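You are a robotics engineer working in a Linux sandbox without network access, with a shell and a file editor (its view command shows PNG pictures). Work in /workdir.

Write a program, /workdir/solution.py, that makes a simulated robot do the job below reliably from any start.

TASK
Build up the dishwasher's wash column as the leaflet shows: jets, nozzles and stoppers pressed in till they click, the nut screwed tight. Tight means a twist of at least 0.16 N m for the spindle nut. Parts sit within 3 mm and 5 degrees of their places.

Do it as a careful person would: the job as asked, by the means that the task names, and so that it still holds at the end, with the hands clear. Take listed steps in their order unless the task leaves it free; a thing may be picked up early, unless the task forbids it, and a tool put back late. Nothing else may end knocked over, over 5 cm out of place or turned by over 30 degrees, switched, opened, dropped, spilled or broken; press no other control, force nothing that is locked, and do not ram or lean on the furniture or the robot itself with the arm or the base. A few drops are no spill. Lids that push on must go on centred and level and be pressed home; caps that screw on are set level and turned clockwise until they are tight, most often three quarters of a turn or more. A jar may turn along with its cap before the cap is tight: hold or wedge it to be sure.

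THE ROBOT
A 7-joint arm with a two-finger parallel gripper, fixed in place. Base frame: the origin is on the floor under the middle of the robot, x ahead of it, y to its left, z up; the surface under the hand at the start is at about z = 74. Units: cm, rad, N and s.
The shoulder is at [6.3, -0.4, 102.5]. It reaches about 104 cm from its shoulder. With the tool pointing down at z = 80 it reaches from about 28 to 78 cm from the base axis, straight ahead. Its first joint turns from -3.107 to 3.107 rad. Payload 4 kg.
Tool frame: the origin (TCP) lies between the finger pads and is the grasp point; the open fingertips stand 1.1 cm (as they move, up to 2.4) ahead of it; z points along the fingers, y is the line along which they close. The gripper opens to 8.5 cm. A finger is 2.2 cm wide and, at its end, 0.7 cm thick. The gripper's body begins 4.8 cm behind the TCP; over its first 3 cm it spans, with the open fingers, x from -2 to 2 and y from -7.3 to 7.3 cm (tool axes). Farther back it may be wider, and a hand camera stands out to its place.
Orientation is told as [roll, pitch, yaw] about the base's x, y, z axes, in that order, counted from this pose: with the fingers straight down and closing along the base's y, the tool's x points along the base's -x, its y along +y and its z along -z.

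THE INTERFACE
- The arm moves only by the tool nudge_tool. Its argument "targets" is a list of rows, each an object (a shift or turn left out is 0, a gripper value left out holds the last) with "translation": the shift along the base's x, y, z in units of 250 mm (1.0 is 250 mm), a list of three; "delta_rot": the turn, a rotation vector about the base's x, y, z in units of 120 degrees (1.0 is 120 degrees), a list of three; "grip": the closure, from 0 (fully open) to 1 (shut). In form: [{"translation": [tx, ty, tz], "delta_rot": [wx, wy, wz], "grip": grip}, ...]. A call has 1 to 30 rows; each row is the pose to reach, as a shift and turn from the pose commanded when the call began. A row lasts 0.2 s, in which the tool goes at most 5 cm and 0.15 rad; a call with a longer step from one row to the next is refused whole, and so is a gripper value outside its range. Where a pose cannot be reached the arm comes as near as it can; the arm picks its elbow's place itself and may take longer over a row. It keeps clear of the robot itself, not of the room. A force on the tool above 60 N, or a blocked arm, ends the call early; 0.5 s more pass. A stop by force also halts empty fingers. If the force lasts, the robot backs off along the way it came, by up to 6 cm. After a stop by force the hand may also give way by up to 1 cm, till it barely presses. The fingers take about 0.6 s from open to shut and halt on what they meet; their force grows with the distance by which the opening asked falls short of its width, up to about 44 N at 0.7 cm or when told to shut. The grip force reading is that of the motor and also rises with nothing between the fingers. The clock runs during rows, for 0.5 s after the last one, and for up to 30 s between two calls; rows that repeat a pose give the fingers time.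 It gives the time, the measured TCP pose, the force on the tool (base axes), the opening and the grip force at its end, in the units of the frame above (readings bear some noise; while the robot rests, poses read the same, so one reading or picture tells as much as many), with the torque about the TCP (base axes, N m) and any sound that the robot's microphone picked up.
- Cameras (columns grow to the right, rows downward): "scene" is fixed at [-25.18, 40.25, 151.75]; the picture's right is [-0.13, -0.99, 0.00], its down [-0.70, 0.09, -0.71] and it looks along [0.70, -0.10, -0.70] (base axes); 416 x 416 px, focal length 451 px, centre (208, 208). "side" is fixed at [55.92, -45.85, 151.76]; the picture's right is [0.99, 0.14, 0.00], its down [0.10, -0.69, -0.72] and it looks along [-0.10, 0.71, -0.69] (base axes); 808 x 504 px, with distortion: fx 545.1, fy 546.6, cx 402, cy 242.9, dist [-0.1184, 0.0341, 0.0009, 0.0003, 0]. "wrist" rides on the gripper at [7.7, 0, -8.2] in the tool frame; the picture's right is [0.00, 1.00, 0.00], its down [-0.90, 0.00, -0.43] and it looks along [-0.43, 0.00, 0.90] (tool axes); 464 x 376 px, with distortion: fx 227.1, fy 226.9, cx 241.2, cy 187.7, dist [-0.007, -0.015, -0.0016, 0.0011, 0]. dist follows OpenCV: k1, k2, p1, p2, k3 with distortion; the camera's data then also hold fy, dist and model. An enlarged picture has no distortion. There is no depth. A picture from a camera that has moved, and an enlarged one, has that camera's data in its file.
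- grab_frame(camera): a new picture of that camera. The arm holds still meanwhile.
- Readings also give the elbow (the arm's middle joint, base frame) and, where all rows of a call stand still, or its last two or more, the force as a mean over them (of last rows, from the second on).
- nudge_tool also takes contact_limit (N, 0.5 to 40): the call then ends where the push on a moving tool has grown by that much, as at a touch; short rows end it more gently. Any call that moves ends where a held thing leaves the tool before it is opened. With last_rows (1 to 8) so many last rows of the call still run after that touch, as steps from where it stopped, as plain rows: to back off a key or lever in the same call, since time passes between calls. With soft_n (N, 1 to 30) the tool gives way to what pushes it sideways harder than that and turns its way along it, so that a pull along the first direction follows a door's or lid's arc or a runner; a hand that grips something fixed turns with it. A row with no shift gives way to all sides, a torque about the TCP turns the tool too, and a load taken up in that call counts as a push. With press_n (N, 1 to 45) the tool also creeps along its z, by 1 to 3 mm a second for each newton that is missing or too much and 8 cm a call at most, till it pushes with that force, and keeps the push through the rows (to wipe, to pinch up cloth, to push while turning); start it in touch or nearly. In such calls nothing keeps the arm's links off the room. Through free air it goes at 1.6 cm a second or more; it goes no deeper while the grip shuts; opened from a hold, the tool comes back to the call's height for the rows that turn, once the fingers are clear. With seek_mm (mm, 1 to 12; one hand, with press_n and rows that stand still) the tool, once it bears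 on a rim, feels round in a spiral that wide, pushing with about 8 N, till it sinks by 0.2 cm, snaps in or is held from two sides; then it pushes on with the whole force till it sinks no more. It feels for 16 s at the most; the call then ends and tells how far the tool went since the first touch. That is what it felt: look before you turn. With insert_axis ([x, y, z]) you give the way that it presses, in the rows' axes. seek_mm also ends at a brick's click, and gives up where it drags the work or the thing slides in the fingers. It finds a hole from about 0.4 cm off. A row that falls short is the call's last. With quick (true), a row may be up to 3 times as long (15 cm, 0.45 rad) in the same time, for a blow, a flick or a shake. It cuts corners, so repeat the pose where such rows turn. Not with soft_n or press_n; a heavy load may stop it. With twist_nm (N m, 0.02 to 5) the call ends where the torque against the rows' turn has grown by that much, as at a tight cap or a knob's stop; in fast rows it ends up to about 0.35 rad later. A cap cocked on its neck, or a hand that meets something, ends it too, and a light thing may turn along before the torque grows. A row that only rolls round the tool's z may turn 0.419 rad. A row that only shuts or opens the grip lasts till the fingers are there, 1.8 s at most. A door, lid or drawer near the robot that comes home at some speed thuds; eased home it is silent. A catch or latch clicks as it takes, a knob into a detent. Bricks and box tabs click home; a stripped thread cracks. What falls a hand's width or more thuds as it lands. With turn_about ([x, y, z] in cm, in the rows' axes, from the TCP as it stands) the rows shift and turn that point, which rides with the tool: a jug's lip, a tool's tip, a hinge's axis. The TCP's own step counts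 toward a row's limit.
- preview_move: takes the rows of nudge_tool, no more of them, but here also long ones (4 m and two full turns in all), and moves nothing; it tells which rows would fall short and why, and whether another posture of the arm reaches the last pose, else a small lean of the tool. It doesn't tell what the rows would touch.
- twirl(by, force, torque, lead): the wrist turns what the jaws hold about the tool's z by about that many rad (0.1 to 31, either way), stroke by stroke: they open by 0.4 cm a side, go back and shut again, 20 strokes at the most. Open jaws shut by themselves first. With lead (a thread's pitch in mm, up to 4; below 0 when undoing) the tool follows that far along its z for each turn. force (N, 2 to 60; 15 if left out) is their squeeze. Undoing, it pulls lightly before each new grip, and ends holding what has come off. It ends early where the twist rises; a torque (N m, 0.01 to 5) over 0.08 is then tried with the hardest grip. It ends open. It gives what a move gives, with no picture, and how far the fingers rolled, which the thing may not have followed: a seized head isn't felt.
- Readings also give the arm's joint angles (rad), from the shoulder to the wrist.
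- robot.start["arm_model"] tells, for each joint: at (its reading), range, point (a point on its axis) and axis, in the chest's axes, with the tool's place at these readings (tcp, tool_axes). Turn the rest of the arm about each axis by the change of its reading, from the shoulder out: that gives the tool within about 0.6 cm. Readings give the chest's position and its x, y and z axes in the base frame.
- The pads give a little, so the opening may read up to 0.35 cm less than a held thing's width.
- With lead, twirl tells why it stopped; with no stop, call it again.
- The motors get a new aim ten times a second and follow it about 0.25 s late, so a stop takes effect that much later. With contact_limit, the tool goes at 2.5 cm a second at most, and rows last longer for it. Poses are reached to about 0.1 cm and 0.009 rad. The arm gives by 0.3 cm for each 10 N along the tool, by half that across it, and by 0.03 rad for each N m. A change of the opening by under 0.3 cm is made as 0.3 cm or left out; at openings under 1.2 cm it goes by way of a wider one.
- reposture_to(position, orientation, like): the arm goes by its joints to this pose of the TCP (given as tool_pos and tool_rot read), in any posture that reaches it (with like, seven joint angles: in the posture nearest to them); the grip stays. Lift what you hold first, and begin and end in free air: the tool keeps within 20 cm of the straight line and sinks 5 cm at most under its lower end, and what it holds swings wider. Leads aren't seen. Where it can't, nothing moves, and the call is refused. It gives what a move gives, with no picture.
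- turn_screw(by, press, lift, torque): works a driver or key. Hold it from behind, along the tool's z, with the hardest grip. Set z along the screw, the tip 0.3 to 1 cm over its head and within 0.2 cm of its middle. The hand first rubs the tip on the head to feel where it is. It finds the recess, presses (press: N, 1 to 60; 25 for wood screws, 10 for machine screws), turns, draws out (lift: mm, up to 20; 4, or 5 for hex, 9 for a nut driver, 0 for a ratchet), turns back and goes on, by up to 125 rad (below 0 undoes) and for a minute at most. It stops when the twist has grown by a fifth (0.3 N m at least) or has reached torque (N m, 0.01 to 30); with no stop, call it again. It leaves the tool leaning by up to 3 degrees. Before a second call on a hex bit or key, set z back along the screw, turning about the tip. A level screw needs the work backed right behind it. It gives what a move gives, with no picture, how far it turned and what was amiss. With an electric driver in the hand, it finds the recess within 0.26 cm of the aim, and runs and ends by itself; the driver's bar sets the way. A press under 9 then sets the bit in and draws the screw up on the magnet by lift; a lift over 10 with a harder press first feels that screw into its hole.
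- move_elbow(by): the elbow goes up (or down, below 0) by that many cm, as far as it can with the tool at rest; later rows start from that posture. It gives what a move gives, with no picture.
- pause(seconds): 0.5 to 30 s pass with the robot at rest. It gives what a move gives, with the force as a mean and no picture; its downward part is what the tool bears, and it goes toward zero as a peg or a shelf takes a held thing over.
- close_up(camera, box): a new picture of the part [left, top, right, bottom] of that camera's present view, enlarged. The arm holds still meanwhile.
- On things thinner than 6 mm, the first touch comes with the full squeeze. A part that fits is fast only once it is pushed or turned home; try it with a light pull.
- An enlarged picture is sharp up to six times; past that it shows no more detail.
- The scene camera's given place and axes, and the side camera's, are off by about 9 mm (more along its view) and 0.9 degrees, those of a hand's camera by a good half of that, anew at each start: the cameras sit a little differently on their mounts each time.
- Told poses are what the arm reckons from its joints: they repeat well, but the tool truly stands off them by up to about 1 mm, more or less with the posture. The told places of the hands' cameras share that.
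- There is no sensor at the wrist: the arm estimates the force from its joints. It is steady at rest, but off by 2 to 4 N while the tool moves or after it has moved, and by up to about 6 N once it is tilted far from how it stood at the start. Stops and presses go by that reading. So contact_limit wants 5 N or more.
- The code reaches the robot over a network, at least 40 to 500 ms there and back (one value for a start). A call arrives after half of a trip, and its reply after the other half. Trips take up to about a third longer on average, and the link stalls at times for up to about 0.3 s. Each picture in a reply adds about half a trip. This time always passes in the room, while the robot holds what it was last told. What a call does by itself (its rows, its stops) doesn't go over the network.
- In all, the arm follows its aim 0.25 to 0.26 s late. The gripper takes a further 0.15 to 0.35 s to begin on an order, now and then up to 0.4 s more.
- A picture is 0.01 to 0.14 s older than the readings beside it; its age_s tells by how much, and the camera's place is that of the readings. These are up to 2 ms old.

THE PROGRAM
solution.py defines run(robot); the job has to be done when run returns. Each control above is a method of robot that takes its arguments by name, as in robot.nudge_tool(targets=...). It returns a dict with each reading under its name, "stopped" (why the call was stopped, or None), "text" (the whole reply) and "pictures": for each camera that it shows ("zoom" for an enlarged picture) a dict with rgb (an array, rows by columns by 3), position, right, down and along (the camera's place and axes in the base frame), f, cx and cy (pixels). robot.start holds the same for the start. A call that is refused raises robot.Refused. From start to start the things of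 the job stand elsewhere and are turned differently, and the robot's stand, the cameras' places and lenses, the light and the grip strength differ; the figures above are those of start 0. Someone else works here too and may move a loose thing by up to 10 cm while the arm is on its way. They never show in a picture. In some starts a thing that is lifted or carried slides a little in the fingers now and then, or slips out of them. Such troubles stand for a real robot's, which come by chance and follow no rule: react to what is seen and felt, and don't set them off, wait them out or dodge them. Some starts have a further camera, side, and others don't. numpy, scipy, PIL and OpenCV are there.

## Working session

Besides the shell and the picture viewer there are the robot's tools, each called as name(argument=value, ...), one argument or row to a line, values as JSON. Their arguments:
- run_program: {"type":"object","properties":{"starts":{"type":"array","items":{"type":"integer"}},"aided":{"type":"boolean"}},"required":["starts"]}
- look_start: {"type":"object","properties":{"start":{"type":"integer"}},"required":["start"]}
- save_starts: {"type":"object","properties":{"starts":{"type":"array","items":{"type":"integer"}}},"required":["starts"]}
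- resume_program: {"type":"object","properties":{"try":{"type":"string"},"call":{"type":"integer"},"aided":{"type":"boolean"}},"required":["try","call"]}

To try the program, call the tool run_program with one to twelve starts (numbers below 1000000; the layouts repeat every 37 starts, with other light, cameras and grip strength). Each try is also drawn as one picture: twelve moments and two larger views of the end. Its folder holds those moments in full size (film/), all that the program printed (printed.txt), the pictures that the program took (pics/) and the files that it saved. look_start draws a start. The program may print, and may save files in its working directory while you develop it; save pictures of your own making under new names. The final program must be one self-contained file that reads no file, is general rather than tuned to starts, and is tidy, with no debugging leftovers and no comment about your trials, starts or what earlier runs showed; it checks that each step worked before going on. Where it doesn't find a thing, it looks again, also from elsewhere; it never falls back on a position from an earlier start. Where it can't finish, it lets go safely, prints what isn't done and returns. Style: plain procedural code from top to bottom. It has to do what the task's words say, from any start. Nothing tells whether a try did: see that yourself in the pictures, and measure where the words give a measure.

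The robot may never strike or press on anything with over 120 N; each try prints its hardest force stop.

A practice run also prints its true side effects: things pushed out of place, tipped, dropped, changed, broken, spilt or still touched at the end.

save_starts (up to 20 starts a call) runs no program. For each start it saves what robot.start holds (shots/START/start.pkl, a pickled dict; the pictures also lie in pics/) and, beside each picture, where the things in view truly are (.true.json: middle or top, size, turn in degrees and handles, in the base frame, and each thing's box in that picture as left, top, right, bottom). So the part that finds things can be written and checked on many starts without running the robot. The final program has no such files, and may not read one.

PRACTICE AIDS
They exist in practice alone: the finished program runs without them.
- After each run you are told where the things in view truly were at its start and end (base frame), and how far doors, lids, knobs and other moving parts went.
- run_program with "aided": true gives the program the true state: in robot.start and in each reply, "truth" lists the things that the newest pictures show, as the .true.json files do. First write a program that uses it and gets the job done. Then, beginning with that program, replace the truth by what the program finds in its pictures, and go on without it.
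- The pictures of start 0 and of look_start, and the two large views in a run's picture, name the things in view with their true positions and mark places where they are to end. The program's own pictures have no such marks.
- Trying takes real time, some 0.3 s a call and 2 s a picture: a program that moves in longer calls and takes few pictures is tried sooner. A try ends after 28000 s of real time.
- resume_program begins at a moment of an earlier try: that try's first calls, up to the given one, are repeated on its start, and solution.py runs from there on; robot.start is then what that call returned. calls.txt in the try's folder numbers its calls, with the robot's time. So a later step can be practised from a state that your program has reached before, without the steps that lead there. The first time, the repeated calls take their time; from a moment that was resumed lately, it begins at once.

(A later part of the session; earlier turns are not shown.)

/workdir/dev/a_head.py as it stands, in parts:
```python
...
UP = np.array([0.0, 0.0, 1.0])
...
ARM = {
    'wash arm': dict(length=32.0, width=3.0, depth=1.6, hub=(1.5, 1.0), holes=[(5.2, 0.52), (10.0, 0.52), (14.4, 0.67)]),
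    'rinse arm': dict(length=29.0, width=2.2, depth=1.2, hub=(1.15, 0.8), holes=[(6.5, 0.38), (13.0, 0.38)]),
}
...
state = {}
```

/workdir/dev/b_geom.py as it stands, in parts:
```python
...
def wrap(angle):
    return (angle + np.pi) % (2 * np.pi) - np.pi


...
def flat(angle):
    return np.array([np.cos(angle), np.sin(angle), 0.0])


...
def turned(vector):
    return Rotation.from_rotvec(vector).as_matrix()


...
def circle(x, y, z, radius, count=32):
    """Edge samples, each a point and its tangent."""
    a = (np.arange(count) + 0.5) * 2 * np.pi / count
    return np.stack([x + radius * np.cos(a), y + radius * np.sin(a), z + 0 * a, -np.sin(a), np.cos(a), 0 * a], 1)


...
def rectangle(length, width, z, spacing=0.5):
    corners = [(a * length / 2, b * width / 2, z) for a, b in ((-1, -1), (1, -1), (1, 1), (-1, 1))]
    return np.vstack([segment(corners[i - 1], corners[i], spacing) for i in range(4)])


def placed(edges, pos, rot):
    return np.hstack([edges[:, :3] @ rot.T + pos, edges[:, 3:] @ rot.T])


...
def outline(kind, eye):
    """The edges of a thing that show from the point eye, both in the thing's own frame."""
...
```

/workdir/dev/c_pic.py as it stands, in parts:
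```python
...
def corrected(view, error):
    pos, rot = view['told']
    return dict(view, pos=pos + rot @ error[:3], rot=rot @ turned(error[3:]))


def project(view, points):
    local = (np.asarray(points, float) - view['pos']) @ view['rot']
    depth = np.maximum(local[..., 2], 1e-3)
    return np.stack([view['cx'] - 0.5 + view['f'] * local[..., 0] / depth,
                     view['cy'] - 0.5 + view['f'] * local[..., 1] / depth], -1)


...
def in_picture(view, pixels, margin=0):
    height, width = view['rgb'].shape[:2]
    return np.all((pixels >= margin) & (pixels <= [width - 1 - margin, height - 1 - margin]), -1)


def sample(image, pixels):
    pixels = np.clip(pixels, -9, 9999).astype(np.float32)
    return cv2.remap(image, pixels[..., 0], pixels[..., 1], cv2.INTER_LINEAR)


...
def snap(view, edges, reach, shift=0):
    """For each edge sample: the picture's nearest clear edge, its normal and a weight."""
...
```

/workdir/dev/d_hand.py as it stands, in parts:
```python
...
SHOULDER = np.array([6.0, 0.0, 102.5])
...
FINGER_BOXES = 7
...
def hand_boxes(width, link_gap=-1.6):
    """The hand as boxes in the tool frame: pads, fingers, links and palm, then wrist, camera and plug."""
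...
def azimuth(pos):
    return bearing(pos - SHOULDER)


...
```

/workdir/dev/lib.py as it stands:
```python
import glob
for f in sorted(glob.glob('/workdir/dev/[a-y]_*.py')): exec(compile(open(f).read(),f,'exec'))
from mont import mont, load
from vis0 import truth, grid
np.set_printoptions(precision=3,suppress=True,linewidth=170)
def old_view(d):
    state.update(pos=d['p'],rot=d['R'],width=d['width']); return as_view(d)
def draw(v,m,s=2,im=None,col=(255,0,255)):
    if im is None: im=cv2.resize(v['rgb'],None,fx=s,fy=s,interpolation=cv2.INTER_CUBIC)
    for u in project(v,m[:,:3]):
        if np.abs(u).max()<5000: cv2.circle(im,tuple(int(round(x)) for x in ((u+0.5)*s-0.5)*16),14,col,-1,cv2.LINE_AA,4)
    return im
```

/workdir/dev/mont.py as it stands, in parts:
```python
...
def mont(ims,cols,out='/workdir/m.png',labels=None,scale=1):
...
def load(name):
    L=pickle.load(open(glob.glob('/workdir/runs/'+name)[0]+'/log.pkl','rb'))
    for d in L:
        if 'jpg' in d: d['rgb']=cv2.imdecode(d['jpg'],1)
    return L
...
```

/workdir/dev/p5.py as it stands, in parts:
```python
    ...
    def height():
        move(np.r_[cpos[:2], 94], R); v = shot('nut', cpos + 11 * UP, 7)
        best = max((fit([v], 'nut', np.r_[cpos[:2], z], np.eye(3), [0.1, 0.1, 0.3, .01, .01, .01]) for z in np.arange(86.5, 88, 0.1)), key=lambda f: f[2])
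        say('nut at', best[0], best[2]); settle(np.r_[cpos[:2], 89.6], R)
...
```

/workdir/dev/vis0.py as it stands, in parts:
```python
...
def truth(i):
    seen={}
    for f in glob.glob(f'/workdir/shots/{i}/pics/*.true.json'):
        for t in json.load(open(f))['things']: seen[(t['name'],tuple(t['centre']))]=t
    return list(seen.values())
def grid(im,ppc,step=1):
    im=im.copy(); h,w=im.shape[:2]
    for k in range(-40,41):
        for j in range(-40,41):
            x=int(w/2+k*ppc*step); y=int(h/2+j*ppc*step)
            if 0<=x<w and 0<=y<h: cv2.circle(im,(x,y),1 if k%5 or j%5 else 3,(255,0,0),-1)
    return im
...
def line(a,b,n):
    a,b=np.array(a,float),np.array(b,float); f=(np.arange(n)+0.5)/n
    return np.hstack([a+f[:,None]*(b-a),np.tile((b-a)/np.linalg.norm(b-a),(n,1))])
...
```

View /workdir/m.png

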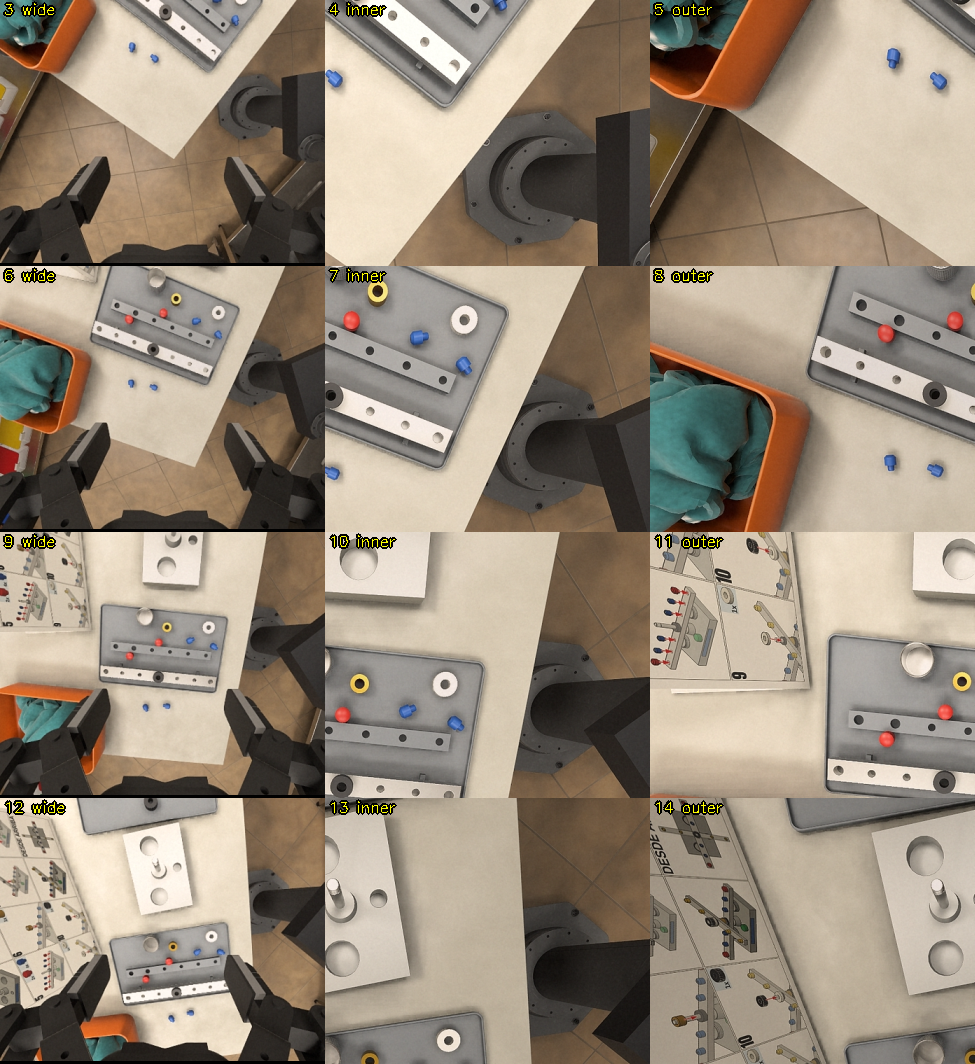

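```bash
cd /workdir/dev; cat > g_find.py <<'EOF'


# ---------------------------------------------------------------- finding things from above

def window(centre, half, cell):
    """A square grid on the table."""
    return dict(corner=np.array(centre[:2], float) - half, cell=cell, size=(int(2 * half / cell),) * 2)


def cells_of(grid, points):
    return (np.asarray(points)[..., :2] - grid['corner']) / grid['cell']


def free_of_fingers(view):
    """A mask of the part of a picture that the hand leaves free."""
    mask = np.zeros(view['rgb'].shape[:2], np.uint8)
    mask[2:-2, 2:-2] = 1
    pos, rot = view['hand']
    for box in hand_boxes(view['width'])[:FINGER_BOXES] + [[-0.3], [0.3]]:
        corners = np.stack(np.meshgrid(*box.T), -1).reshape(-1, 3)
        cv2.fillConvexPoly(mask, cv2.convexHull(np.int32(np.clip(project(view, corners @ rot.T + pos), -9999, 9999))), 0)
    return mask


def laid_flat(view, image, grid, level):
    """An image of the view laid on the grid at this height."""
    lens = np.array([[view['f'], 0, view['cx'] - 0.5], [0, view['f'], view['cy'] - 0.5], [0, 0, 1]])
    plane = np.c_[np.eye(3, 2) * grid['cell'], np.r_[grid['corner'], level] - view['pos']]
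    return cv2.warpPerspective(image, lens @ view['rot'].T @ plane, grid['size'], flags=cv2.INTER_LINEAR | cv2.WARP_INVERSE_MAP)


def fused(views, grid, level, picture, finish=lambda image: image):
    """The mean over the views of what picture makes of each, laid on the grid."""
    total, count = 0.0, 0.0
    for view in views:
        seen = cv2.erode(laid_flat(view, free_of_fingers(view), grid, level), np.ones((5, 5), np.uint8)).astype(np.float32)
        if seen.any():
            total = total + np.atleast_3d(finish(laid_flat(view, picture(view), grid, level))) * seen[..., None]
            count = count + seen
    return np.zeros(grid['size'] + (2,), np.float32) + total / np.atleast_3d(count + 0.2).astype(np.float32)


def edge_directions(image):
    """Where an image has edges, as the cosine and sine of twice their direction."""
    dx, dy = (cv2.Sobel(image, cv2.CV_32F, *order) / 8 for order in ((1, 0), (0, 1)))
    xx, yy, xy = (cv2.transform(product, np.ones((1, 3))) for product in (dx * dx, dy * dy, dx * dy))
    return np.dstack([(xx - yy) / (xx + yy + 25), 2 * xy / (xx + yy + 25)])


def peaks(score, grid, level, least, apart):
    """The places of a map's highest values, best first, each with its cell."""
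    size = 2 * int(apart / grid['cell']) + 1
    rows, columns = np.nonzero((score >= cv2.dilate(score, np.ones((size, size), np.uint8))) & (score > least))
    return [(np.r_[grid['corner'] + grid['cell'] * np.array([x, y]), level], (y, x))
            for _, y, x in sorted(zip(-score[rows, columns], rows, columns))]


def spot(views, grid, edges, level, yaws=(0.0,), least=0.25, apart=1.5):
    """Where a flat outline shows at this height. Returns (score, place, yaw) for each find, best first."""
    def soft(view):
        return cv2.GaussianBlur(view['smooth'], (0, 0), 0.4 * grid['cell'] * view['f'] / (view['pos'][2] - level))

    directions = cv2.split(fused(views, grid, level, soft, edge_directions))
    best, best_yaw = np.full(grid['size'], -1, np.float32), np.zeros(grid['size'])
    half = int(np.hypot(*edges[:, :2].T).max() / grid['cell']) + 2
    for yaw in yaws:
        x, y, _, along_x, along_y, _ = placed(edges, 0, turned(yaw * UP)).T
        kernels = np.zeros((2, 2 * half + 1, 2 * half + 1), np.float32)
        for kernel, values in zip(kernels, (along_y ** 2 - along_x ** 2, -2 * along_x * along_y)):
            np.add.at(kernel, tuple(np.round(np.array([y, x]) / grid['cell']).astype(int) + half), values / len(edges))
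        score = sum(cv2.filter2D(part, -1, kernel, borderType=cv2.BORDER_CONSTANT) for part, kernel in zip(directions, kernels))
        best_yaw[score > best] = yaw
        best = np.maximum(best, score)
    return [(best[cell], place, best_yaw[cell]) for place, cell in peaks(best, grid, level, least, apart)]
EOF
cat > t10.py <<'EOF'
from lib import *
import time
for s in (0,3,4,6,12,19):
    L=load(f'004_start{s}'); e=np.load(f'err{s}.npy'); state['camera error']=np.zeros(6)
    V=[old_view(d) for d in L if d['tag'] in('inner','outer')]
    t=time.time()
    col=outline('column',None); col=col[col[:,2]==0]
    r=spot(V,window(e[6:9],35,0.4),col,77,np.radians(np.arange(0,360,4)),0.15,5)
    print(s,'col',[(round(float(a),2),(p-e[6:9]).round(1),round(np.degrees(wrap(y-e[9])))) for a,p,y in r[:3]],round(time.time()-t,1))
    V=[corrected(v,e[:6]) for v in V]; t=time.time()
    r=spot(V,window(e[6:9],60,0.4),rectangle(34.3,22,0),75,np.radians(np.arange(0,180,2)),0.15,8)
    print('   tray',[(round(float(a),2),p.round(1),round(np.degrees(y))) for a,p,y in r[:4]],round(time.time()-t,1))
    T=truth(s)
    for k in ARM:
        t=time.time(); o=outline(k,None)
        r=spot(V,window(e[6:9],60,0.3),o[o[:,2]==0],76.5,np.radians(np.arange(0,180,2)),0.15,8)
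        tr=[x for x in T if x['name']==k][0]
        print('  ',k,[(round(float(a),2),(p-tr['centre']).round(1),round(np.degrees(wrap(2*(y-np.radians(tr['yaw'])))/2))) for a,p,y in r[:3]],round(time.time()-t,1))
    for k,nm,lv,rs in (('ring','slip ring',75.1,(1.6,.65)),('bush','spacer bush',75.8,(1.2,.65)),('nut','nut',75.8,(1.6,.62)),('cup','filter cup',77.7,(2.15,1.95))):
        t=time.time()
        r=spot(V,window(e[6:9],60,0.2),np.vstack([circle(0,0,0,x,int(40*x)) for x in rs]),lv,least=0.25)
        def name(p):
            x=min(T,key=lambda x:np.linalg.norm((p-x['centre'])[:2])); d=np.linalg.norm((p-x['centre'])[:2]); return x['name'].split()[-1] if d<1 else '?'
        print('  ',k,[(round(float(a),2),name(p)) for a,p,y in r[:9]],round(time.time()-t,1))
EOF
python3 t10.py
```

```text
0 col [(0.72, array([-0.2,  0.6,  0. ]), 1), (0.39, array([-11.,  21.,   0.]), 17), (0.36, array([  9. , -17.4,   0. ]), -159)] 0.4
   tray [(0.76, array([29.8, 46. , 75. ]), 44), (0.7, array([65. , 10.8, 75. ]), 46), (0.57, array([58.2, 62. , 75. ]), 138), (0.57, array([ 68.6, -10.8,  75. ]), 134)] 0.8
   wash arm [(0.78, array([ 0., -0.,  0.]), 1), (0.41, array([ 54.6, -35.4,   0. ]), -7), (0.35, array([25.5,  1.8,  0. ]), -87)] 1.6
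   rinse arm [(0.67, array([0.1, 0.3, 0.3]), 0), (0.51, array([-52.7,  37.8,   0.3]), 8), (0.45, array([-41.9,  48.3,   0.3]), 6)] 1.3
   ring [(0.93, 'ring'), (0.91, 'ring'), (0.7, 'bush'), (0.63, '?'), (0.57, 'cup'), (0.57, 'bung'), (0.53, '?'), (0.53, '?'), (0.53, 'cup')] 0.3
   bush [(0.89, 'bush'), (0.7, 'ring'), (0.69, 'stopper'), (0.68, 'ring'), (0.68, 'stopper'), (0.62, '?'), (0.58, '?'), (0.58, 'arm'), (0.58, 'jet')] 0.3
   nut [(0.88, 'ring'), (0.85, 'ring'), (0.72, 'bush'), (0.68, '?'), (0.61, 'bung'), (0.58, 'cup'), (0.55, '?'), (0.53, 'cup'), (0.53, 'nozzle')] 0.3
   cup [(0.73, 'cup'), (0.71, 'cup'), (0.65, '?'), (0.52, '?'), (0.5, '?'), (0.49, 'column'), (0.48, 'ring'), (0.43, 'bung'), (0.42, '?')] 0.4
3 col [(0.76, array([-0.2,  0.6, -0. ]), 2), (0.41, array([-17.8,  10.2,  -0. ]), 86), (0.35, array([-7.8, 19. , -0. ]), -90)] 0.4
   tray [(0.77, array([36. , 46.4, 75. ]), 46), (0.76, array([71.6, 10.8, 75. ]), 44), (0.57, array([ 75.6, -10.8,  75. ]), 134), (0.47, array([48., 26., 75.]), 44)] 0.9
   wash arm [(0.82, array([ 0. , -0.2,  0. ]), 1), (0.46, array([ 46.5, -47.6,   0. ]), 1), (0.32, array([39.9, -8.6,  0. ]), -87)] 1.4
   rinse arm [(0.74, array([0. , 0.1, 0.3]), 1), (0.54, array([-44.4,  46. ,   0.3]), 1), (0.45, array([-33.9,  57.1,   0.3]), 3)] 1.1
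   ring [(0.93, 'ring'), (0.92, 'ring'), (0.72, 'bush'), (0.67, 'nozzle'), (0.66, 'stopper'), (0.62, '?'), (0.61, 'jet'), (0.59, 'jet'), (0.59, 'cup')] 0.2
   bush [(0.87, 'bush'), (0.76, 'stopper'), (0.72, 'ring'), (0.71, 'ring'), (0.68, 'stopper'), (0.66, 'jet'), (0.66, 'nozzle'), (0.65, 'jet'), (0.62, 'jet')] 0.2
   nut [(0.92, 'ring'), (0.88, 'ring'), (0.72, 'bush'), (0.66, '?'), (0.65, 'stopper'), (0.64, 'nozzle'), (0.61, 'cup'), (0.6, 'jet'), (0.6, 'jet')] 0.3
   cup [(0.77, 'cup'), (0.71, '?'), (0.7, '?'), (0.62, 'column'), (0.53, 'cup'), (0.52, 'ring'), (0.51, '?'), (0.47, 'bung'), (0.45, 'bush')] 0.2
4 col [(0.79, array([-0.2, -0.2,  0. ]), -2), (0.39, array([-18.2,  10.6,   0. ]), -78), (0.38, array([18.6, -7.8,  0. ]), 110)] 0.4
   tray [(0.79, array([60.9, 21.4, 75. ]), 44), (0.76, array([25.3, 56.2, 75. ]), 44), (0.53, array([ 4.1, 69.4, 75. ]), 44), (0.46, array([ 3.7, 60.6, 75. ]), 136)] 0.9
   wash arm [(0.71, array([-0.2,  0. ,  0.1]), 1), (0.47, array([ 36.4, -57.6,   0.1]), 3), (0.43, array([ -3.5, -13.2,   0.1]), 3)] 1.4
   rinse arm [(0.7, array([ 0. , -0.2,  0.3]), 1), (0.5, array([-36.3,  54.4,   0.3]), -1), (0.48, array([-39.9,  40.6,   0.3]), -1)] 1.1
   ring [(0.91, 'ring'), (0.9, 'ring'), (0.76, 'bush'), (0.68, '?'), (0.6, 'jet'), (0.58, 'stopper'), (0.54, 'jet'), (0.54, 'bung'), (0.52, 'jet')] 0.3
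   bush [(0.86, 'bush'), (0.71, 'ring'), (0.68, 'ring'), (0.65, 'stopper'), (0.64, 'stopper'), (0.61, '?'), (0.6, 'jet'), (0.59, 'jet'), (0.58, 'jet')] 0.2
   nut [(0.88, 'ring'), (0.88, 'ring'), (0.75, 'bush'), (0.73, '?'), (0.58, 'bung'), (0.57, 'jet'), (0.57, 'stopper'), (0.53, 'jet'), (0.51, 'jet')] 0.3
   cup [(0.75, 'cup'), (0.73, 'cup'), (0.67, '?'), (0.66, '?'), (0.63, '?'), (0.54, 'column'), (0.49, '?'), (0.48, 'bung'), (0.45, 'bush')] 0.3
6 col [(0.82, array([ 0.2, -0.6, -0.1]), 0), (0.37, array([-11.4,  20.6,  -0.1]), -88), (0.32, array([  9. , -15.8,  -0.1]), -88)] 0.3
   tray [(0.79, array([68.1, 20.8, 75. ]), 46), (0.78, array([32.9, 56.8, 75. ]), 44), (0.58, array([72.1, -0.8, 75. ]), 134), (0.48, array([11.3, 69.6, 75. ]), 44)] 0.8
   wash arm [(0.77, array([ 0.2, -0.2,  0. ]), 1), (0.46, array([ 46.7, -47.6,   0. ]), 1), (0.34, array([-4. , 23.8,  0. ]), 87)] 1.4
   rinse arm [(0.69, array([ 0.2, -0.2,  0.3]), 1), (0.55, array([-39.7,  40.6,   0.3]), -1), (0.42, array([-33.7,  57.1,   0.3]), 3)] 1.1
   ring [(0.93, 'ring'), (0.88, 'ring'), (0.6, '?'), (0.59, 'stopper'), (0.57, 'stopper'), (0.55, 'arm'), (0.55, 'nozzle'), (0.54, 'jet'), (0.54, 'bush')] 0.2
   bush [(0.87, 'bush'), (0.72, 'ring'), (0.67, 'stopper'), (0.65, 'ring'), (0.63, 'stopper'), (0.62, 'arm'), (0.62, '?'), (0.61, 'nozzle'), (0.59, 'jet')] 0.3
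   nut [(0.93, 'ring'), (0.84, 'ring'), (0.67, '?'), (0.61, 'arm'), (0.59, 'stopper'), (0.57, 'stopper'), (0.57, 'bung'), (0.56, 'jet'), (0.54, 'nozzle')] 0.3
   cup [(0.79, 'column'), (0.72, '?'), (0.71, '?'), (0.67, 'cup'), (0.62, 'cup'), (0.6, '?'), (0.57, 'ring'), (0.48, 'ring'), (0.45, '?')] 0.2
12 col [(0.74, array([ 0.2, -0.2,  0. ]), -2), (0.4, array([  7.8, -18.2,   0. ]), 94), (0.35, array([-20.6,  11.4,   0. ]), -94)] 0.4
   tray [(0.79, array([75. , 13.7, 75. ]), 46), (0.75, array([39.8, 49.3, 75. ]), 44), (0.56, array([17.8, 62.9, 75. ]), 46), (0.55, array([79. , -7.5, 75. ]), 134)] 0.9
   wash arm [(0.82, array([-0.1, -0. ,  0. ]), 1), (0.45, array([ 44. , -45.9,   0. ]), -1), (0.31, array([41.6, -9. ,  0. ]), -81)] 1.4
   rinse arm [(0.75, array([-0.1, -0.1,  0.3]), 1), (0.53, array([-46.3,  44.3,   0.3]), 1), (0.41, array([-7.3, 36.2,  0.3]), -83)] 1.1
   ring [(0.91, 'ring'), (0.9, 'ring'), (0.75, 'bush'), (0.7, 'jet'), (0.66, '?'), (0.61, 'jet'), (0.51, 'jet'), (0.51, 'arm'), (0.5, '?')] 0.3
   bush [(0.88, 'bush'), (0.7, 'jet'), (0.7, 'ring'), (0.69, 'jet'), (0.69, 'ring'), (0.68, 'stopper'), (0.64, 'stopper'), (0.63, 'jet'), (0.6, 'jet')] 0.3
   nut [(0.9, 'ring'), (0.89, 'ring'), (0.76, 'bush'), (0.74, '?'), (0.68, 'jet'), (0.61, 'jet'), (0.51, 'arm'), (0.51, 'jet'), (0.5, '?')] 0.2
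   cup [(0.7, 'cup'), (0.69, '?'), (0.68, 'cup'), (0.6, '?'), (0.57, '?'), (0.56, '?'), (0.53, 'ring'), (0.48, 'bung'), (0.46, 'ring')] 0.2
19 col [(0.73, array([ 0.6,  0.2, -0.1]), 2), (0.36, array([  9. , -24.2,  -0.1]), -2), (0.35, array([ 9.8, 24.2, -0.1]), 178)] 0.4
   tray [(0.84, array([48.3,  2.3, 75. ]), 0), (0.83, array([ 47.9, -47.7,  75. ]), 0), (0.53, array([ 42.3, -21.3,  75. ]), 0), (0.51, array([81.5, 27.1, 75. ]), 0)] 0.8
   wash arm [(0.82, array([-0.2, -0.1,  0. ]), 0), (0.48, array([ -1.1, -66.1,   0. ]), 0), (0.39, array([16.9,  0.8,  0. ]), 4)] 1.3
   rinse arm [(0.78, array([ 0.1, -0. ,  0.3]), 0), (0.55, array([ 1.3, 63.9,  0.3]), 0), (0.4, array([17.5, 69. ,  0.3]), 6)] 1.1
   ring [(0.89, 'ring'), (0.88, 'ring'), (0.7, 'bush'), (0.66, 'jet'), (0.64, 'jet'), (0.59, '?'), (0.5, 'nozzle'), (0.49, 'stopper'), (0.49, 'cup')] 0.2
   bush [(0.86, 'bush'), (0.74, 'ring'), (0.73, 'stopper'), (0.72, 'jet'), (0.69, 'ring'), (0.68, 'stopper'), (0.65, 'jet'), (0.61, '?'), (0.58, '?')] 0.3
   nut [(0.91, 'ring'), (0.89, 'ring'), (0.71, '?'), (0.67, 'bush'), (0.62, 'jet'), (0.6, 'jet'), (0.51, 'stopper'), (0.51, 'bung'), (0.49, 'cup')] 0.3
   cup [(0.76, 'cup'), (0.73, 'cup'), (0.62, '?'), (0.6, '?'), (0.54, '?'), (0.51, 'column'), (0.51, '?'), (0.48, '?'), (0.47, 'ring')] 0.2
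```

```bash
cd /workdir/dev; cat > t11.py <<'EOF'
from lib import *
ims={0:[],1:[]}
def tray_pose(V,p,y):
    ed=rectangle(34.3,22,0); ed=ed[(np.abs(ed[:,0])<16)|(np.abs(ed[:,1])<10)]
    x=np.r_[p[:2],y]
    for reach in (6,4,3):
        M=[snap(v,placed(ed,np.r_[x[:2],75],turned(x[2]*UP)),reach) for v in V]
        f=lambda x:np.concatenate([((project(v,placed(ed,np.r_[x[:2],75],turned(x[2]*UP))[:,:3])-a)*n).sum(1)*w for v,(a,n,w) in zip(V,M)])
        x=least_squares(f,x,loss='soft_l1').x
    return x
for s in (0,3,4,6,12,19):
    L=load(f'004_start{s}'); e=np.load(f'err{s}.npy'); state['camera error']=e[:6]
    V=[old_view(d) for d in L if d['tag'] in('inner','outer')]
    r=spot(V,window(e[6:9],60,0.4),rectangle(34.3,22,0),75,np.radians(np.arange(0,180,2)),0.15,8)[:2]
    r.sort(key=lambda a:-azimuth(a[1]))
    for k,(a,p,y) in enumerate(r):
        if flat(y)@(p-SHOULDER)<0: y+=np.pi
        x=tray_pose(V,p,y); print(s,k,x[:2],np.degrees(x[2]))
        A,B=np.meshgrid(np.arange(-19,19,0.025),np.arange(-12.5,12.5,0.025))
        P=np.r_[x[:2],75.3]+A[...,None]*flat(x[2])-B[...,None]*flat(x[2]+np.pi/2)
        tot=0;cnt=0
        for v in V:
            uv=project(v,P); w=in_picture(v,uv,2)*np.exp(-np.sum((P-v['pos'])[...,:2]**2,-1)/150)
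            tot=tot+sample(v['rgb'],uv)*w[...,None]; cnt=cnt+w
        ims[k].append((tot/(cnt[...,None]+1e-12)).astype(np.uint8))
out=[]
for k in (0,1):
    im=np.ascontiguousarray(ims[k][2 if k==0 else 0])
    for a in range(-19,20):
        cv2.line(im,(int((a+19)*40),0),(int((a+19)*40),1000),(255,0,0) if a%5==0 else (0,200,0),1)
    for b in range(-12,13):
        cv2.line(im,(0,int((b+12.5)*40)),(1520,int((b+12.5)*40)),(255,0,0) if b%5==0 else (0,200,0),1)
    out.append(im)
mont(out,1,scale=0.8)
EOF
python3 t11.py
```

```text
0 0 [29.681 46.216] 44.42537435571656
0 1 [65.039 10.97 ] 45.82610995990594
3 0 [36.2   46.418] 45.27742644545531
3 1 [71.738 10.97 ] 44.20609235269723
4 0 [25.409 56.366] 44.567662977464984
4 1 [61.089 21.442] 44.23075154938072
6 0 [32.835 56.998] 44.948531985636635
6 1 [67.955 21.015] 45.01977210833051
12 0 [39.858 49.6  ] 44.60477637185385
12 1 [74.877 13.882] 46.1499861138293
19 0 [48.366  2.206] 0.018914069903663892
19 1 [ 47.933 -47.723] 0.06445255571013898
```

View /workdir/m.png

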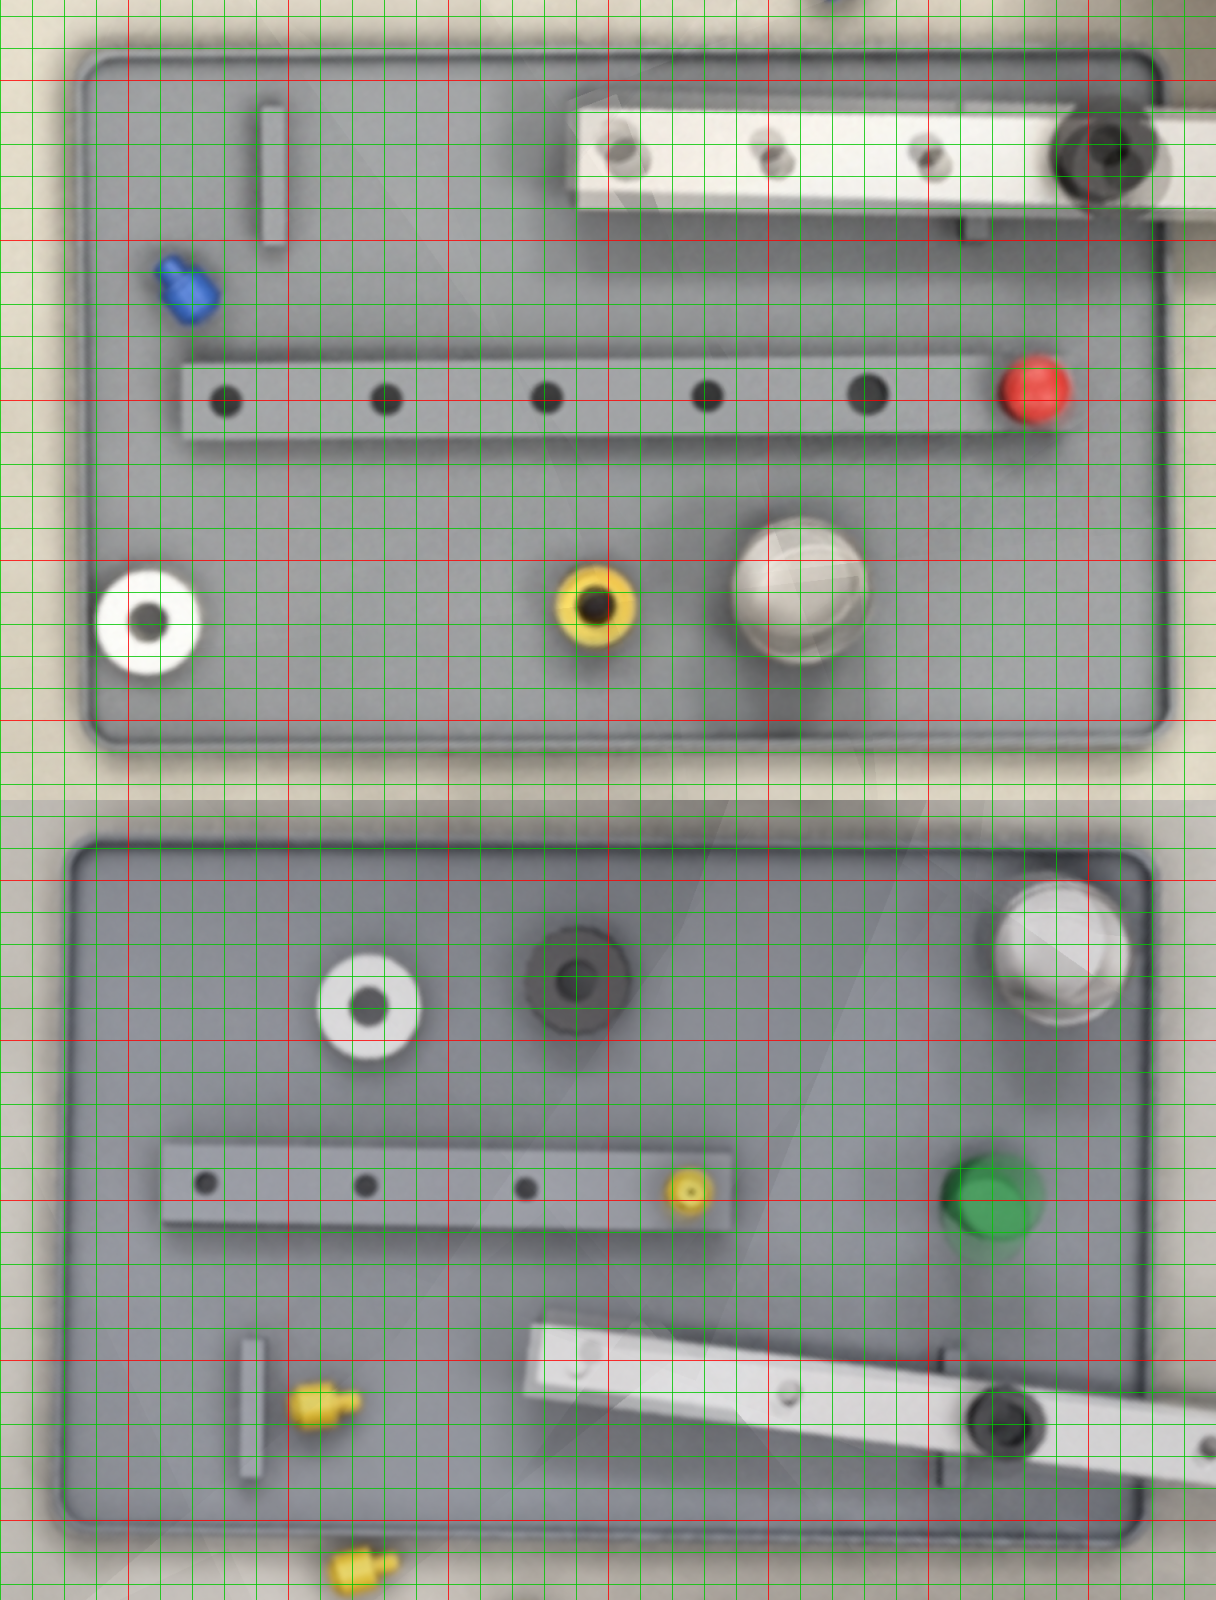

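```bash
cd /workdir/dev; cat p2.py p4.py p5.py; cat ../runs/009_start0/out.txt | cut -c1-330 | head -40
```

```text
def experiment(robot):
    state['camera error'] = np.array([-0.085, -0.07, -0.963, 0.003, 0.004, -0.006])
    T = things()
    by = lambda n: [t for t in T if t['name'] == n]
    cpos, cyaw = np.array([47.8, 27.4, 77.0]), np.radians(-149)
    a = by('wash arm')[0]; apos = np.r_[a['centre'][:2], 81.4]; ayaw = np.radians(a['yaw'])
    def side(p): return attitude(azimuth(np.array(p)) - np.pi / 2)
    parts = [(by('arm stopper')[1], 14.4, 0.0), (by('arm stopper')[0], -14.4, 0.15), ([t for t in by('wash jet') if t['tilt'] == 0][0], 10.0, 0.15)]
    for part, x, off in parts:
        b = np.array(part['centre']); R = side(b); top = part['foot_top_z'][1]
        seat = part['foot_top_z'][0] + 0.8
        over(b, R, width=3.5); settle(np.r_[b[:2], seat + 2.6], R); brief('grip', set_width(0))
        z0 = state['pos'][2] - seat
        shift(6 * UP); brief('lifted'); shot('held', state['pos'] - 2 * UP, 5); tell([part['name']])
        w = apos + x * flat(ayaw) + off * flat(ayaw); R = attitude(ayaw - np.pi / 2)
        over(w, R); settle(w + (z0 + 1.2) * UP, R); brief('over hole'); shot('over', w, 5); tell([part['name']])
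        for k in range(3):
            brief('insert', shift(-1.5 * UP, step=0.1, contact_limit=5 + 5 * k)); brief('  pause', act('pause', seconds=0.5)); tell([part['name'], 'wash arm'])
        say(state['reply']['text'])
        set_width(3.5); shift(4 * UP); shot('in', w, 6); tell([part['name'], 'wash arm', 'column'])
    # leaned touch tests on the block's corner
    for lean in (0, 20, 45, 70):
        p = cpos + turned(cyaw * UP) @ [7.5, -5.5, 0]
        h = cyaw - np.pi / 2
        R = attitude(h + np.pi, np.radians(lean))
        if lean == 0: over(p, R, width=0)
        say(lean, posture(p + 3 * UP, R))
        move(p + 3.4 * UP - 2.4 * (R[:, 2] * [1, 1, 0]), R)
        brief('touch %d' % lean, shift(-2.5 * UP, step=0.1, contact_limit=5)); say(state['reply']['joint angles'])
        say('   below TCP', state['pos'][2] - 77, 'sharp', 2.4 * np.cos(np.radians(lean)) + 1.1 * np.sin(np.radians(lean)))
        fixed_shot('touch', p, 25)
        shift(2 * UP)
    shift(10 * UP)
def look2(kind, c, tag):
    c = np.array(c, float); R = attitude(azimuth(c) - np.pi / 2); vs = []
    for k in (1.0, -0.6):
        p = np.r_[c[:2], 90] - k * 7.7 * R[:, 0]
        over(p, R, 92); move(p); vs.append(shot(tag, c, 7))
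    t, share = identify(vs, kind, c, 1.5)
    say(tag, centre_of(t), t['rot'][:, 2], share)
    return t
def experiment(robot):
    state['camera error'] = np.array([-0.085, -0.07, -0.963, 0.003, 0.004, -0.006])
    cpos, cyaw = np.array([47.8, 27.43, 77.0]), np.radians(-148.8)
    def side(p): return attitude(azimuth(np.array(p)) - np.pi / 2)
    U, V = flat(np.pi / 4), flat(3 * np.pi / 4); A, B = np.array([29.5, 46.07, 74]), np.array([64.8, 10.75, 74])
    R = attitude(-np.pi / 4)
    for tag, p in (('rim', A - 10.8 * V - 2 * U), ('rack', A - 5 * U), ('support', A + 7 * V - 11 * U), ('floor', A + 4.5 * V + 3 * U), ('table', A + 16 * V)):
        over(p, R, 92, width=0); move(p + 4.3 * UP); shift(-2.2 * UP, step=0.1, contact_limit=5); say(tag, state['pos'][2] - 2.4, state['reply']['force'])
    set_width(8.5)
    for c in (A, B):
        for u in (-9, 9):
            for d in (-8, 8):
                p = c + u * U + d * V + 28 * UP - 7.7 * R[:, 0]
                if not reachable(p, R): continue
                move(p, R); shot('tray', c + u * U, 28)
    def onto(kind, b, zg, w, R, R2, bottom):
        over(b, R, width=w + 2); settle(np.r_[b[:2], zg], R); brief('grip ' + kind, set_width(0)); z0 = state['pos'][2] - bottom
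        shift(6 * UP); over(cpos, R2); settle(np.r_[cpos[:2], 89 + z0], R2); shot(kind + ' over', cpos + 11.3 * UP, 8)
        brief('insert', shift(-2.0 * UP, step=0.2, contact_limit=6)); brief('down', shift(-5 * UP, step=0.4, contact_limit=6)); say('  bottom', state['pos'][2] - z0)
        return z0
    R2 = attitude(cyaw + np.pi)
    b = np.array([31.7, 37.2, 75.2]); onto('bush', b, 77.2, 2.4, side(b), R2, 74.4); set_width(4); shift(10 * UP)
    b = np.array([78.0, 14.7, 76.2]); onto('rinse', b, 77.8, 2.3, attitude(np.radians(38)), attitude(cyaw + np.pi / 2), 75.2); set_width(4); shift(10 * UP)
    tell(['bush', 'arm'])
    b = np.array([55.4, 9.6, 74.8]); onto('ring', b, 76.85, 3.2, side(b), attitude(cyaw + np.pi / 2), 74.4); set_width(5); shift(8 * UP)
    tell(['ring', 'rinse arm'])
    t = look2('nut', [59.4, 15.05, 75.2], 'nut'); b = centre_of(t) - [0, 0.14, 0]
    R = side(b); over(b, R, width=5); settle(np.r_[b[:2], 77.0], R); brief('grip nut', set_width(0)); z0 = state['pos'][2] - 74.4
    R2 = attitude(cyaw + np.pi / 2)
    shift(6 * UP); over(cpos, R2); settle(np.r_[cpos[:2], 89 + z0], R2); shot('nut over', cpos + 11.3 * UP, 8)
    brief('insert', shift(-3.0 * UP, step=0.15, contact_limit=5)); say('  bottom', state['pos'][2] - z0); fixed_shot('nut on', cpos + 11 * UP, 10)
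    for k in range(4):
        r = act('twirl', by=6.3, force=25, torque=0.25, lead=1.5); brief('twirl'); say(r['text'].split('joint angles')[0][:0], [l for l in r['text'].split('\n') if ':' not in l[:16] ])
        fixed_shot('nut %d' % k, cpos + 11 * UP, 10); tell(['wash arm', 'rinse arm', 'ring'])
        if r['stopped']: break
    set_width(5); shift(6 * UP); shot('done', cpos + 11 * UP, 8)
def experiment(robot):
    state['camera error'] = np.array([-0.085, -0.07, -0.963, 0.003, 0.004, -0.006])
    cpos, cyaw = np.array([47.8, 27.43, 77.0]), np.radians(-148.8)
    R = attitude(cyaw + np.pi / 2)
    def height():
        move(np.r_[cpos[:2], 94], R); v = shot('nut', cpos + 11 * UP, 7)
        best = max((fit([v], 'nut', np.r_[cpos[:2], z], np.eye(3), [0.1, 0.1, 0.3, .01, .01, .01]) for z in np.arange(86.5, 88, 0.1)), key=lambda f: f[2])
        say('nut at', best[0], best[2]); settle(np.r_[cpos[:2], 89.6], R)
    height()
    for torque in (0.25, 0.25, 0.25, 0.25, 0.5, 1.0):
        r = act('twirl', by=6.3, force=25, torque=torque, lead=1.5); brief('twirl %.2f' % torque); say([l for l in r['text'].split('\n') if l.split(':')[0] not in ('t', 'tool_pos', 'tool_rot', 'force', 'mean force', 'ft_torque', 'width', 'grip_force', 'joint angles', 'elbow', 'chest position', 'chest axes')], r['stopped'])
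        tell(['wash arm', 'rinse arm', 'ring']); height()
nut at [47.84 27.38 87.52] 0.3706847
twirl 0.25 t 739.0 p [47.82, 27.48, 89.43] rot [0.009, -0.005, 2.094] F [1.6, 0.7, -1.5] T [-0.13, 0.08, -0.02] w 4.64 0.0 stop  {'mean force': [1.6, 0.67, -1.44], 'stops so far': '1, the hardest at 63 N', 'fingers rolled': 6.301, 'strokes': 4}
['stops so far: 1, the hardest at 63 N', 'fingers rolled: 6.301', 'strokes: 4'] None
   TRUE slip ring [47.8, 27.5, 79.4] 19.0 0
   TRUE slip ring [47.8, 27.4, 86.4] 117.0 0
   TRUE wash arm [47.8, 27.5, 81.1] 31.0 0
   TRUE rinse arm [47.8, 27.4, 85.0] 148.0 0
nut at [47.85 27.38 87.35] 0.4305538
twirl 0.25 t 784.4 p [47.8, 27.5, 89.37] rot [0.014, 0.0, -3.126] F [0.2, -1.7, -1.2] T [0.17, -0.02, 0.04] w 4.52 0.0 stop the twist at the wrist rose to the torque asked for {'mean force': [0.27, -1.78, -1.23], 'stops so far': '1, the hardest at 63 N', 'fingers rolled': 5.655, 'strokes': 5}
['stops so far: 1, the hardest at 63 N', 'fingers rolled: 5.655', 'strokes: 5', 'stopped: the twist at the wrist rose to the torque asked for'] the twist at the wrist rose to the torque asked for
   TRUE slip ring [47.8, 27.5, 79.4] 19.0 0
   TRUE slip ring [47.8, 27.4, 86.4] 117.0 0
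   TRUE wash arm [47.8, 27.5, 81.1] 31.0 0
   TRUE rinse arm [47.8, 27.4, 85.0] 148.0 0
nut at [47.86 27.36 87.17] 0.44795194
twirl 0.25 t 801.0 p [47.81, 27.43, 89.67] rot [0.002, -0.002, 2.035] F [-0.2, -0.9, 0.7] T [0.03, -0.13, 0.05] w 4.56 0.1 stop the twist at the wrist rose to the torque asked for {'mean force': [-0.14, -0.67, 0.71], 'stops so far': '1, the hardest at 63 N', 'fingers rolled': 0.035, 'strokes': 2}
['stops so far: 1, the hardest at 63 N', 'fingers rolled: 0.035', 'strokes: 2', 'stopped: the twist at the wrist rose to the torque asked for'] the twist at the wrist rose to the torque asked for
   TRUE slip ring [47.8, 27.5, 79.4] 19.0 0
   TRUE slip ring [47.8, 27.4, 86.4] 117.0 0
   TRUE wash arm [47.8, 27.5, 81.1] 31.0 0
   TRUE rinse arm [47.8, 27.4, 85.0] 148.0 0
nut at [47.83 27.38 87.11] 0.43899626
twirl 0.25 t 816.8 p [47.79, 27.49, 89.61] rot [0.005, 0.001, 2.018] F [1.1, -0.6, 0.8] T [0.05, 0.0, -0.07] w 4.64 0.0 stop the twist at the wrist rose to the torque asked for {'mean force': [0.97, -0.49, 0.66], 'stops so far': '1, the hardest at 63 N', 'fingers rolled': 0.017, 'strokes': 2}
['stops so far: 1, the hardest at 63 N', 'fingers rolled: 0.017', 'strokes: 2', 'stopped: the twist at the wrist rose to the torque asked for'] the twist at the wrist rose to the torque asked for
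   TRUE slip ring [47.8, 27.5, 79.4] 19.0 0
   TRUE slip ring [47.8, 27.4, 86.4] 117.0 0
   TRUE wash arm [47.8, 27.5, 81.1] 31.0 0
   TRUE rinse arm [47.8, 27.4, 85.0] 148.0 0
nut at [47.92 27.3  87.38] 0.5114932
twirl 0.50 t 835.1 p [47.8, 27.46, 89.62] rot [-0.002, 0.002, 1.988] F [0.9, 0.2, 0.2] T [0.01, 0.09, -0.08] w 4.64 0.0 stop the twist at the wrist rose to the torque asked for {'mean force': [1.0, 0.32, 0.37], 'stops so far': '1, the hardest at 63 N', 'fingers rolled': 0.017, 'strokes': 2}
['stops so far: 1, the hardest at 63 N', 'fingers rolled: 0.017', 'strokes: 2', 'stopped: the twist at the wrist rose to the torque asked for'] the twist at the wrist rose to the torque asked for
   TRUE slip ring [47.8, 27.5, 79.4] 19.0 0
   TRUE slip ring [47.8, 27.4, 86.4] 117.0 0
   TRUE wash arm [47.8, 27.5, 81.1] 31.0 0
   TRUE rinse arm [47.8, 27.4, 85.0] 148.0 0
nut at [47.91 27.32 87.36] 0.497393
twirl 1.00 t 872.5 p [47.78, 27.5, 89.56] rot [-0.002, -0.002, 1.19] F [1.3, -1.0, -0.3] T [0.1, 0.14, -0.01] w 4.64 0.0 stop it turns too hard, or the strokes slip, at about 0.91 N m {'mean force': [1.28, -0.88, -0.34], 'stops so far': '1, the hardest at 63 N', 'fingers rolled': 3.368, 'strokes': 4}
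['stops so far: 1, the hardest at 63 N', 'fingers rolled: 3.368', 'strokes: 4', 'stopped: it turns too hard, or the strokes slip, at about 0.91 N m'] it turns too hard, or the strokes slip, at about 0.91 N m
   TRUE slip ring [47.8, 27.5, 79.4] 19.0 0
   TRUE slip ring [47.8, 27.4, 86.4] 117.0 0
```

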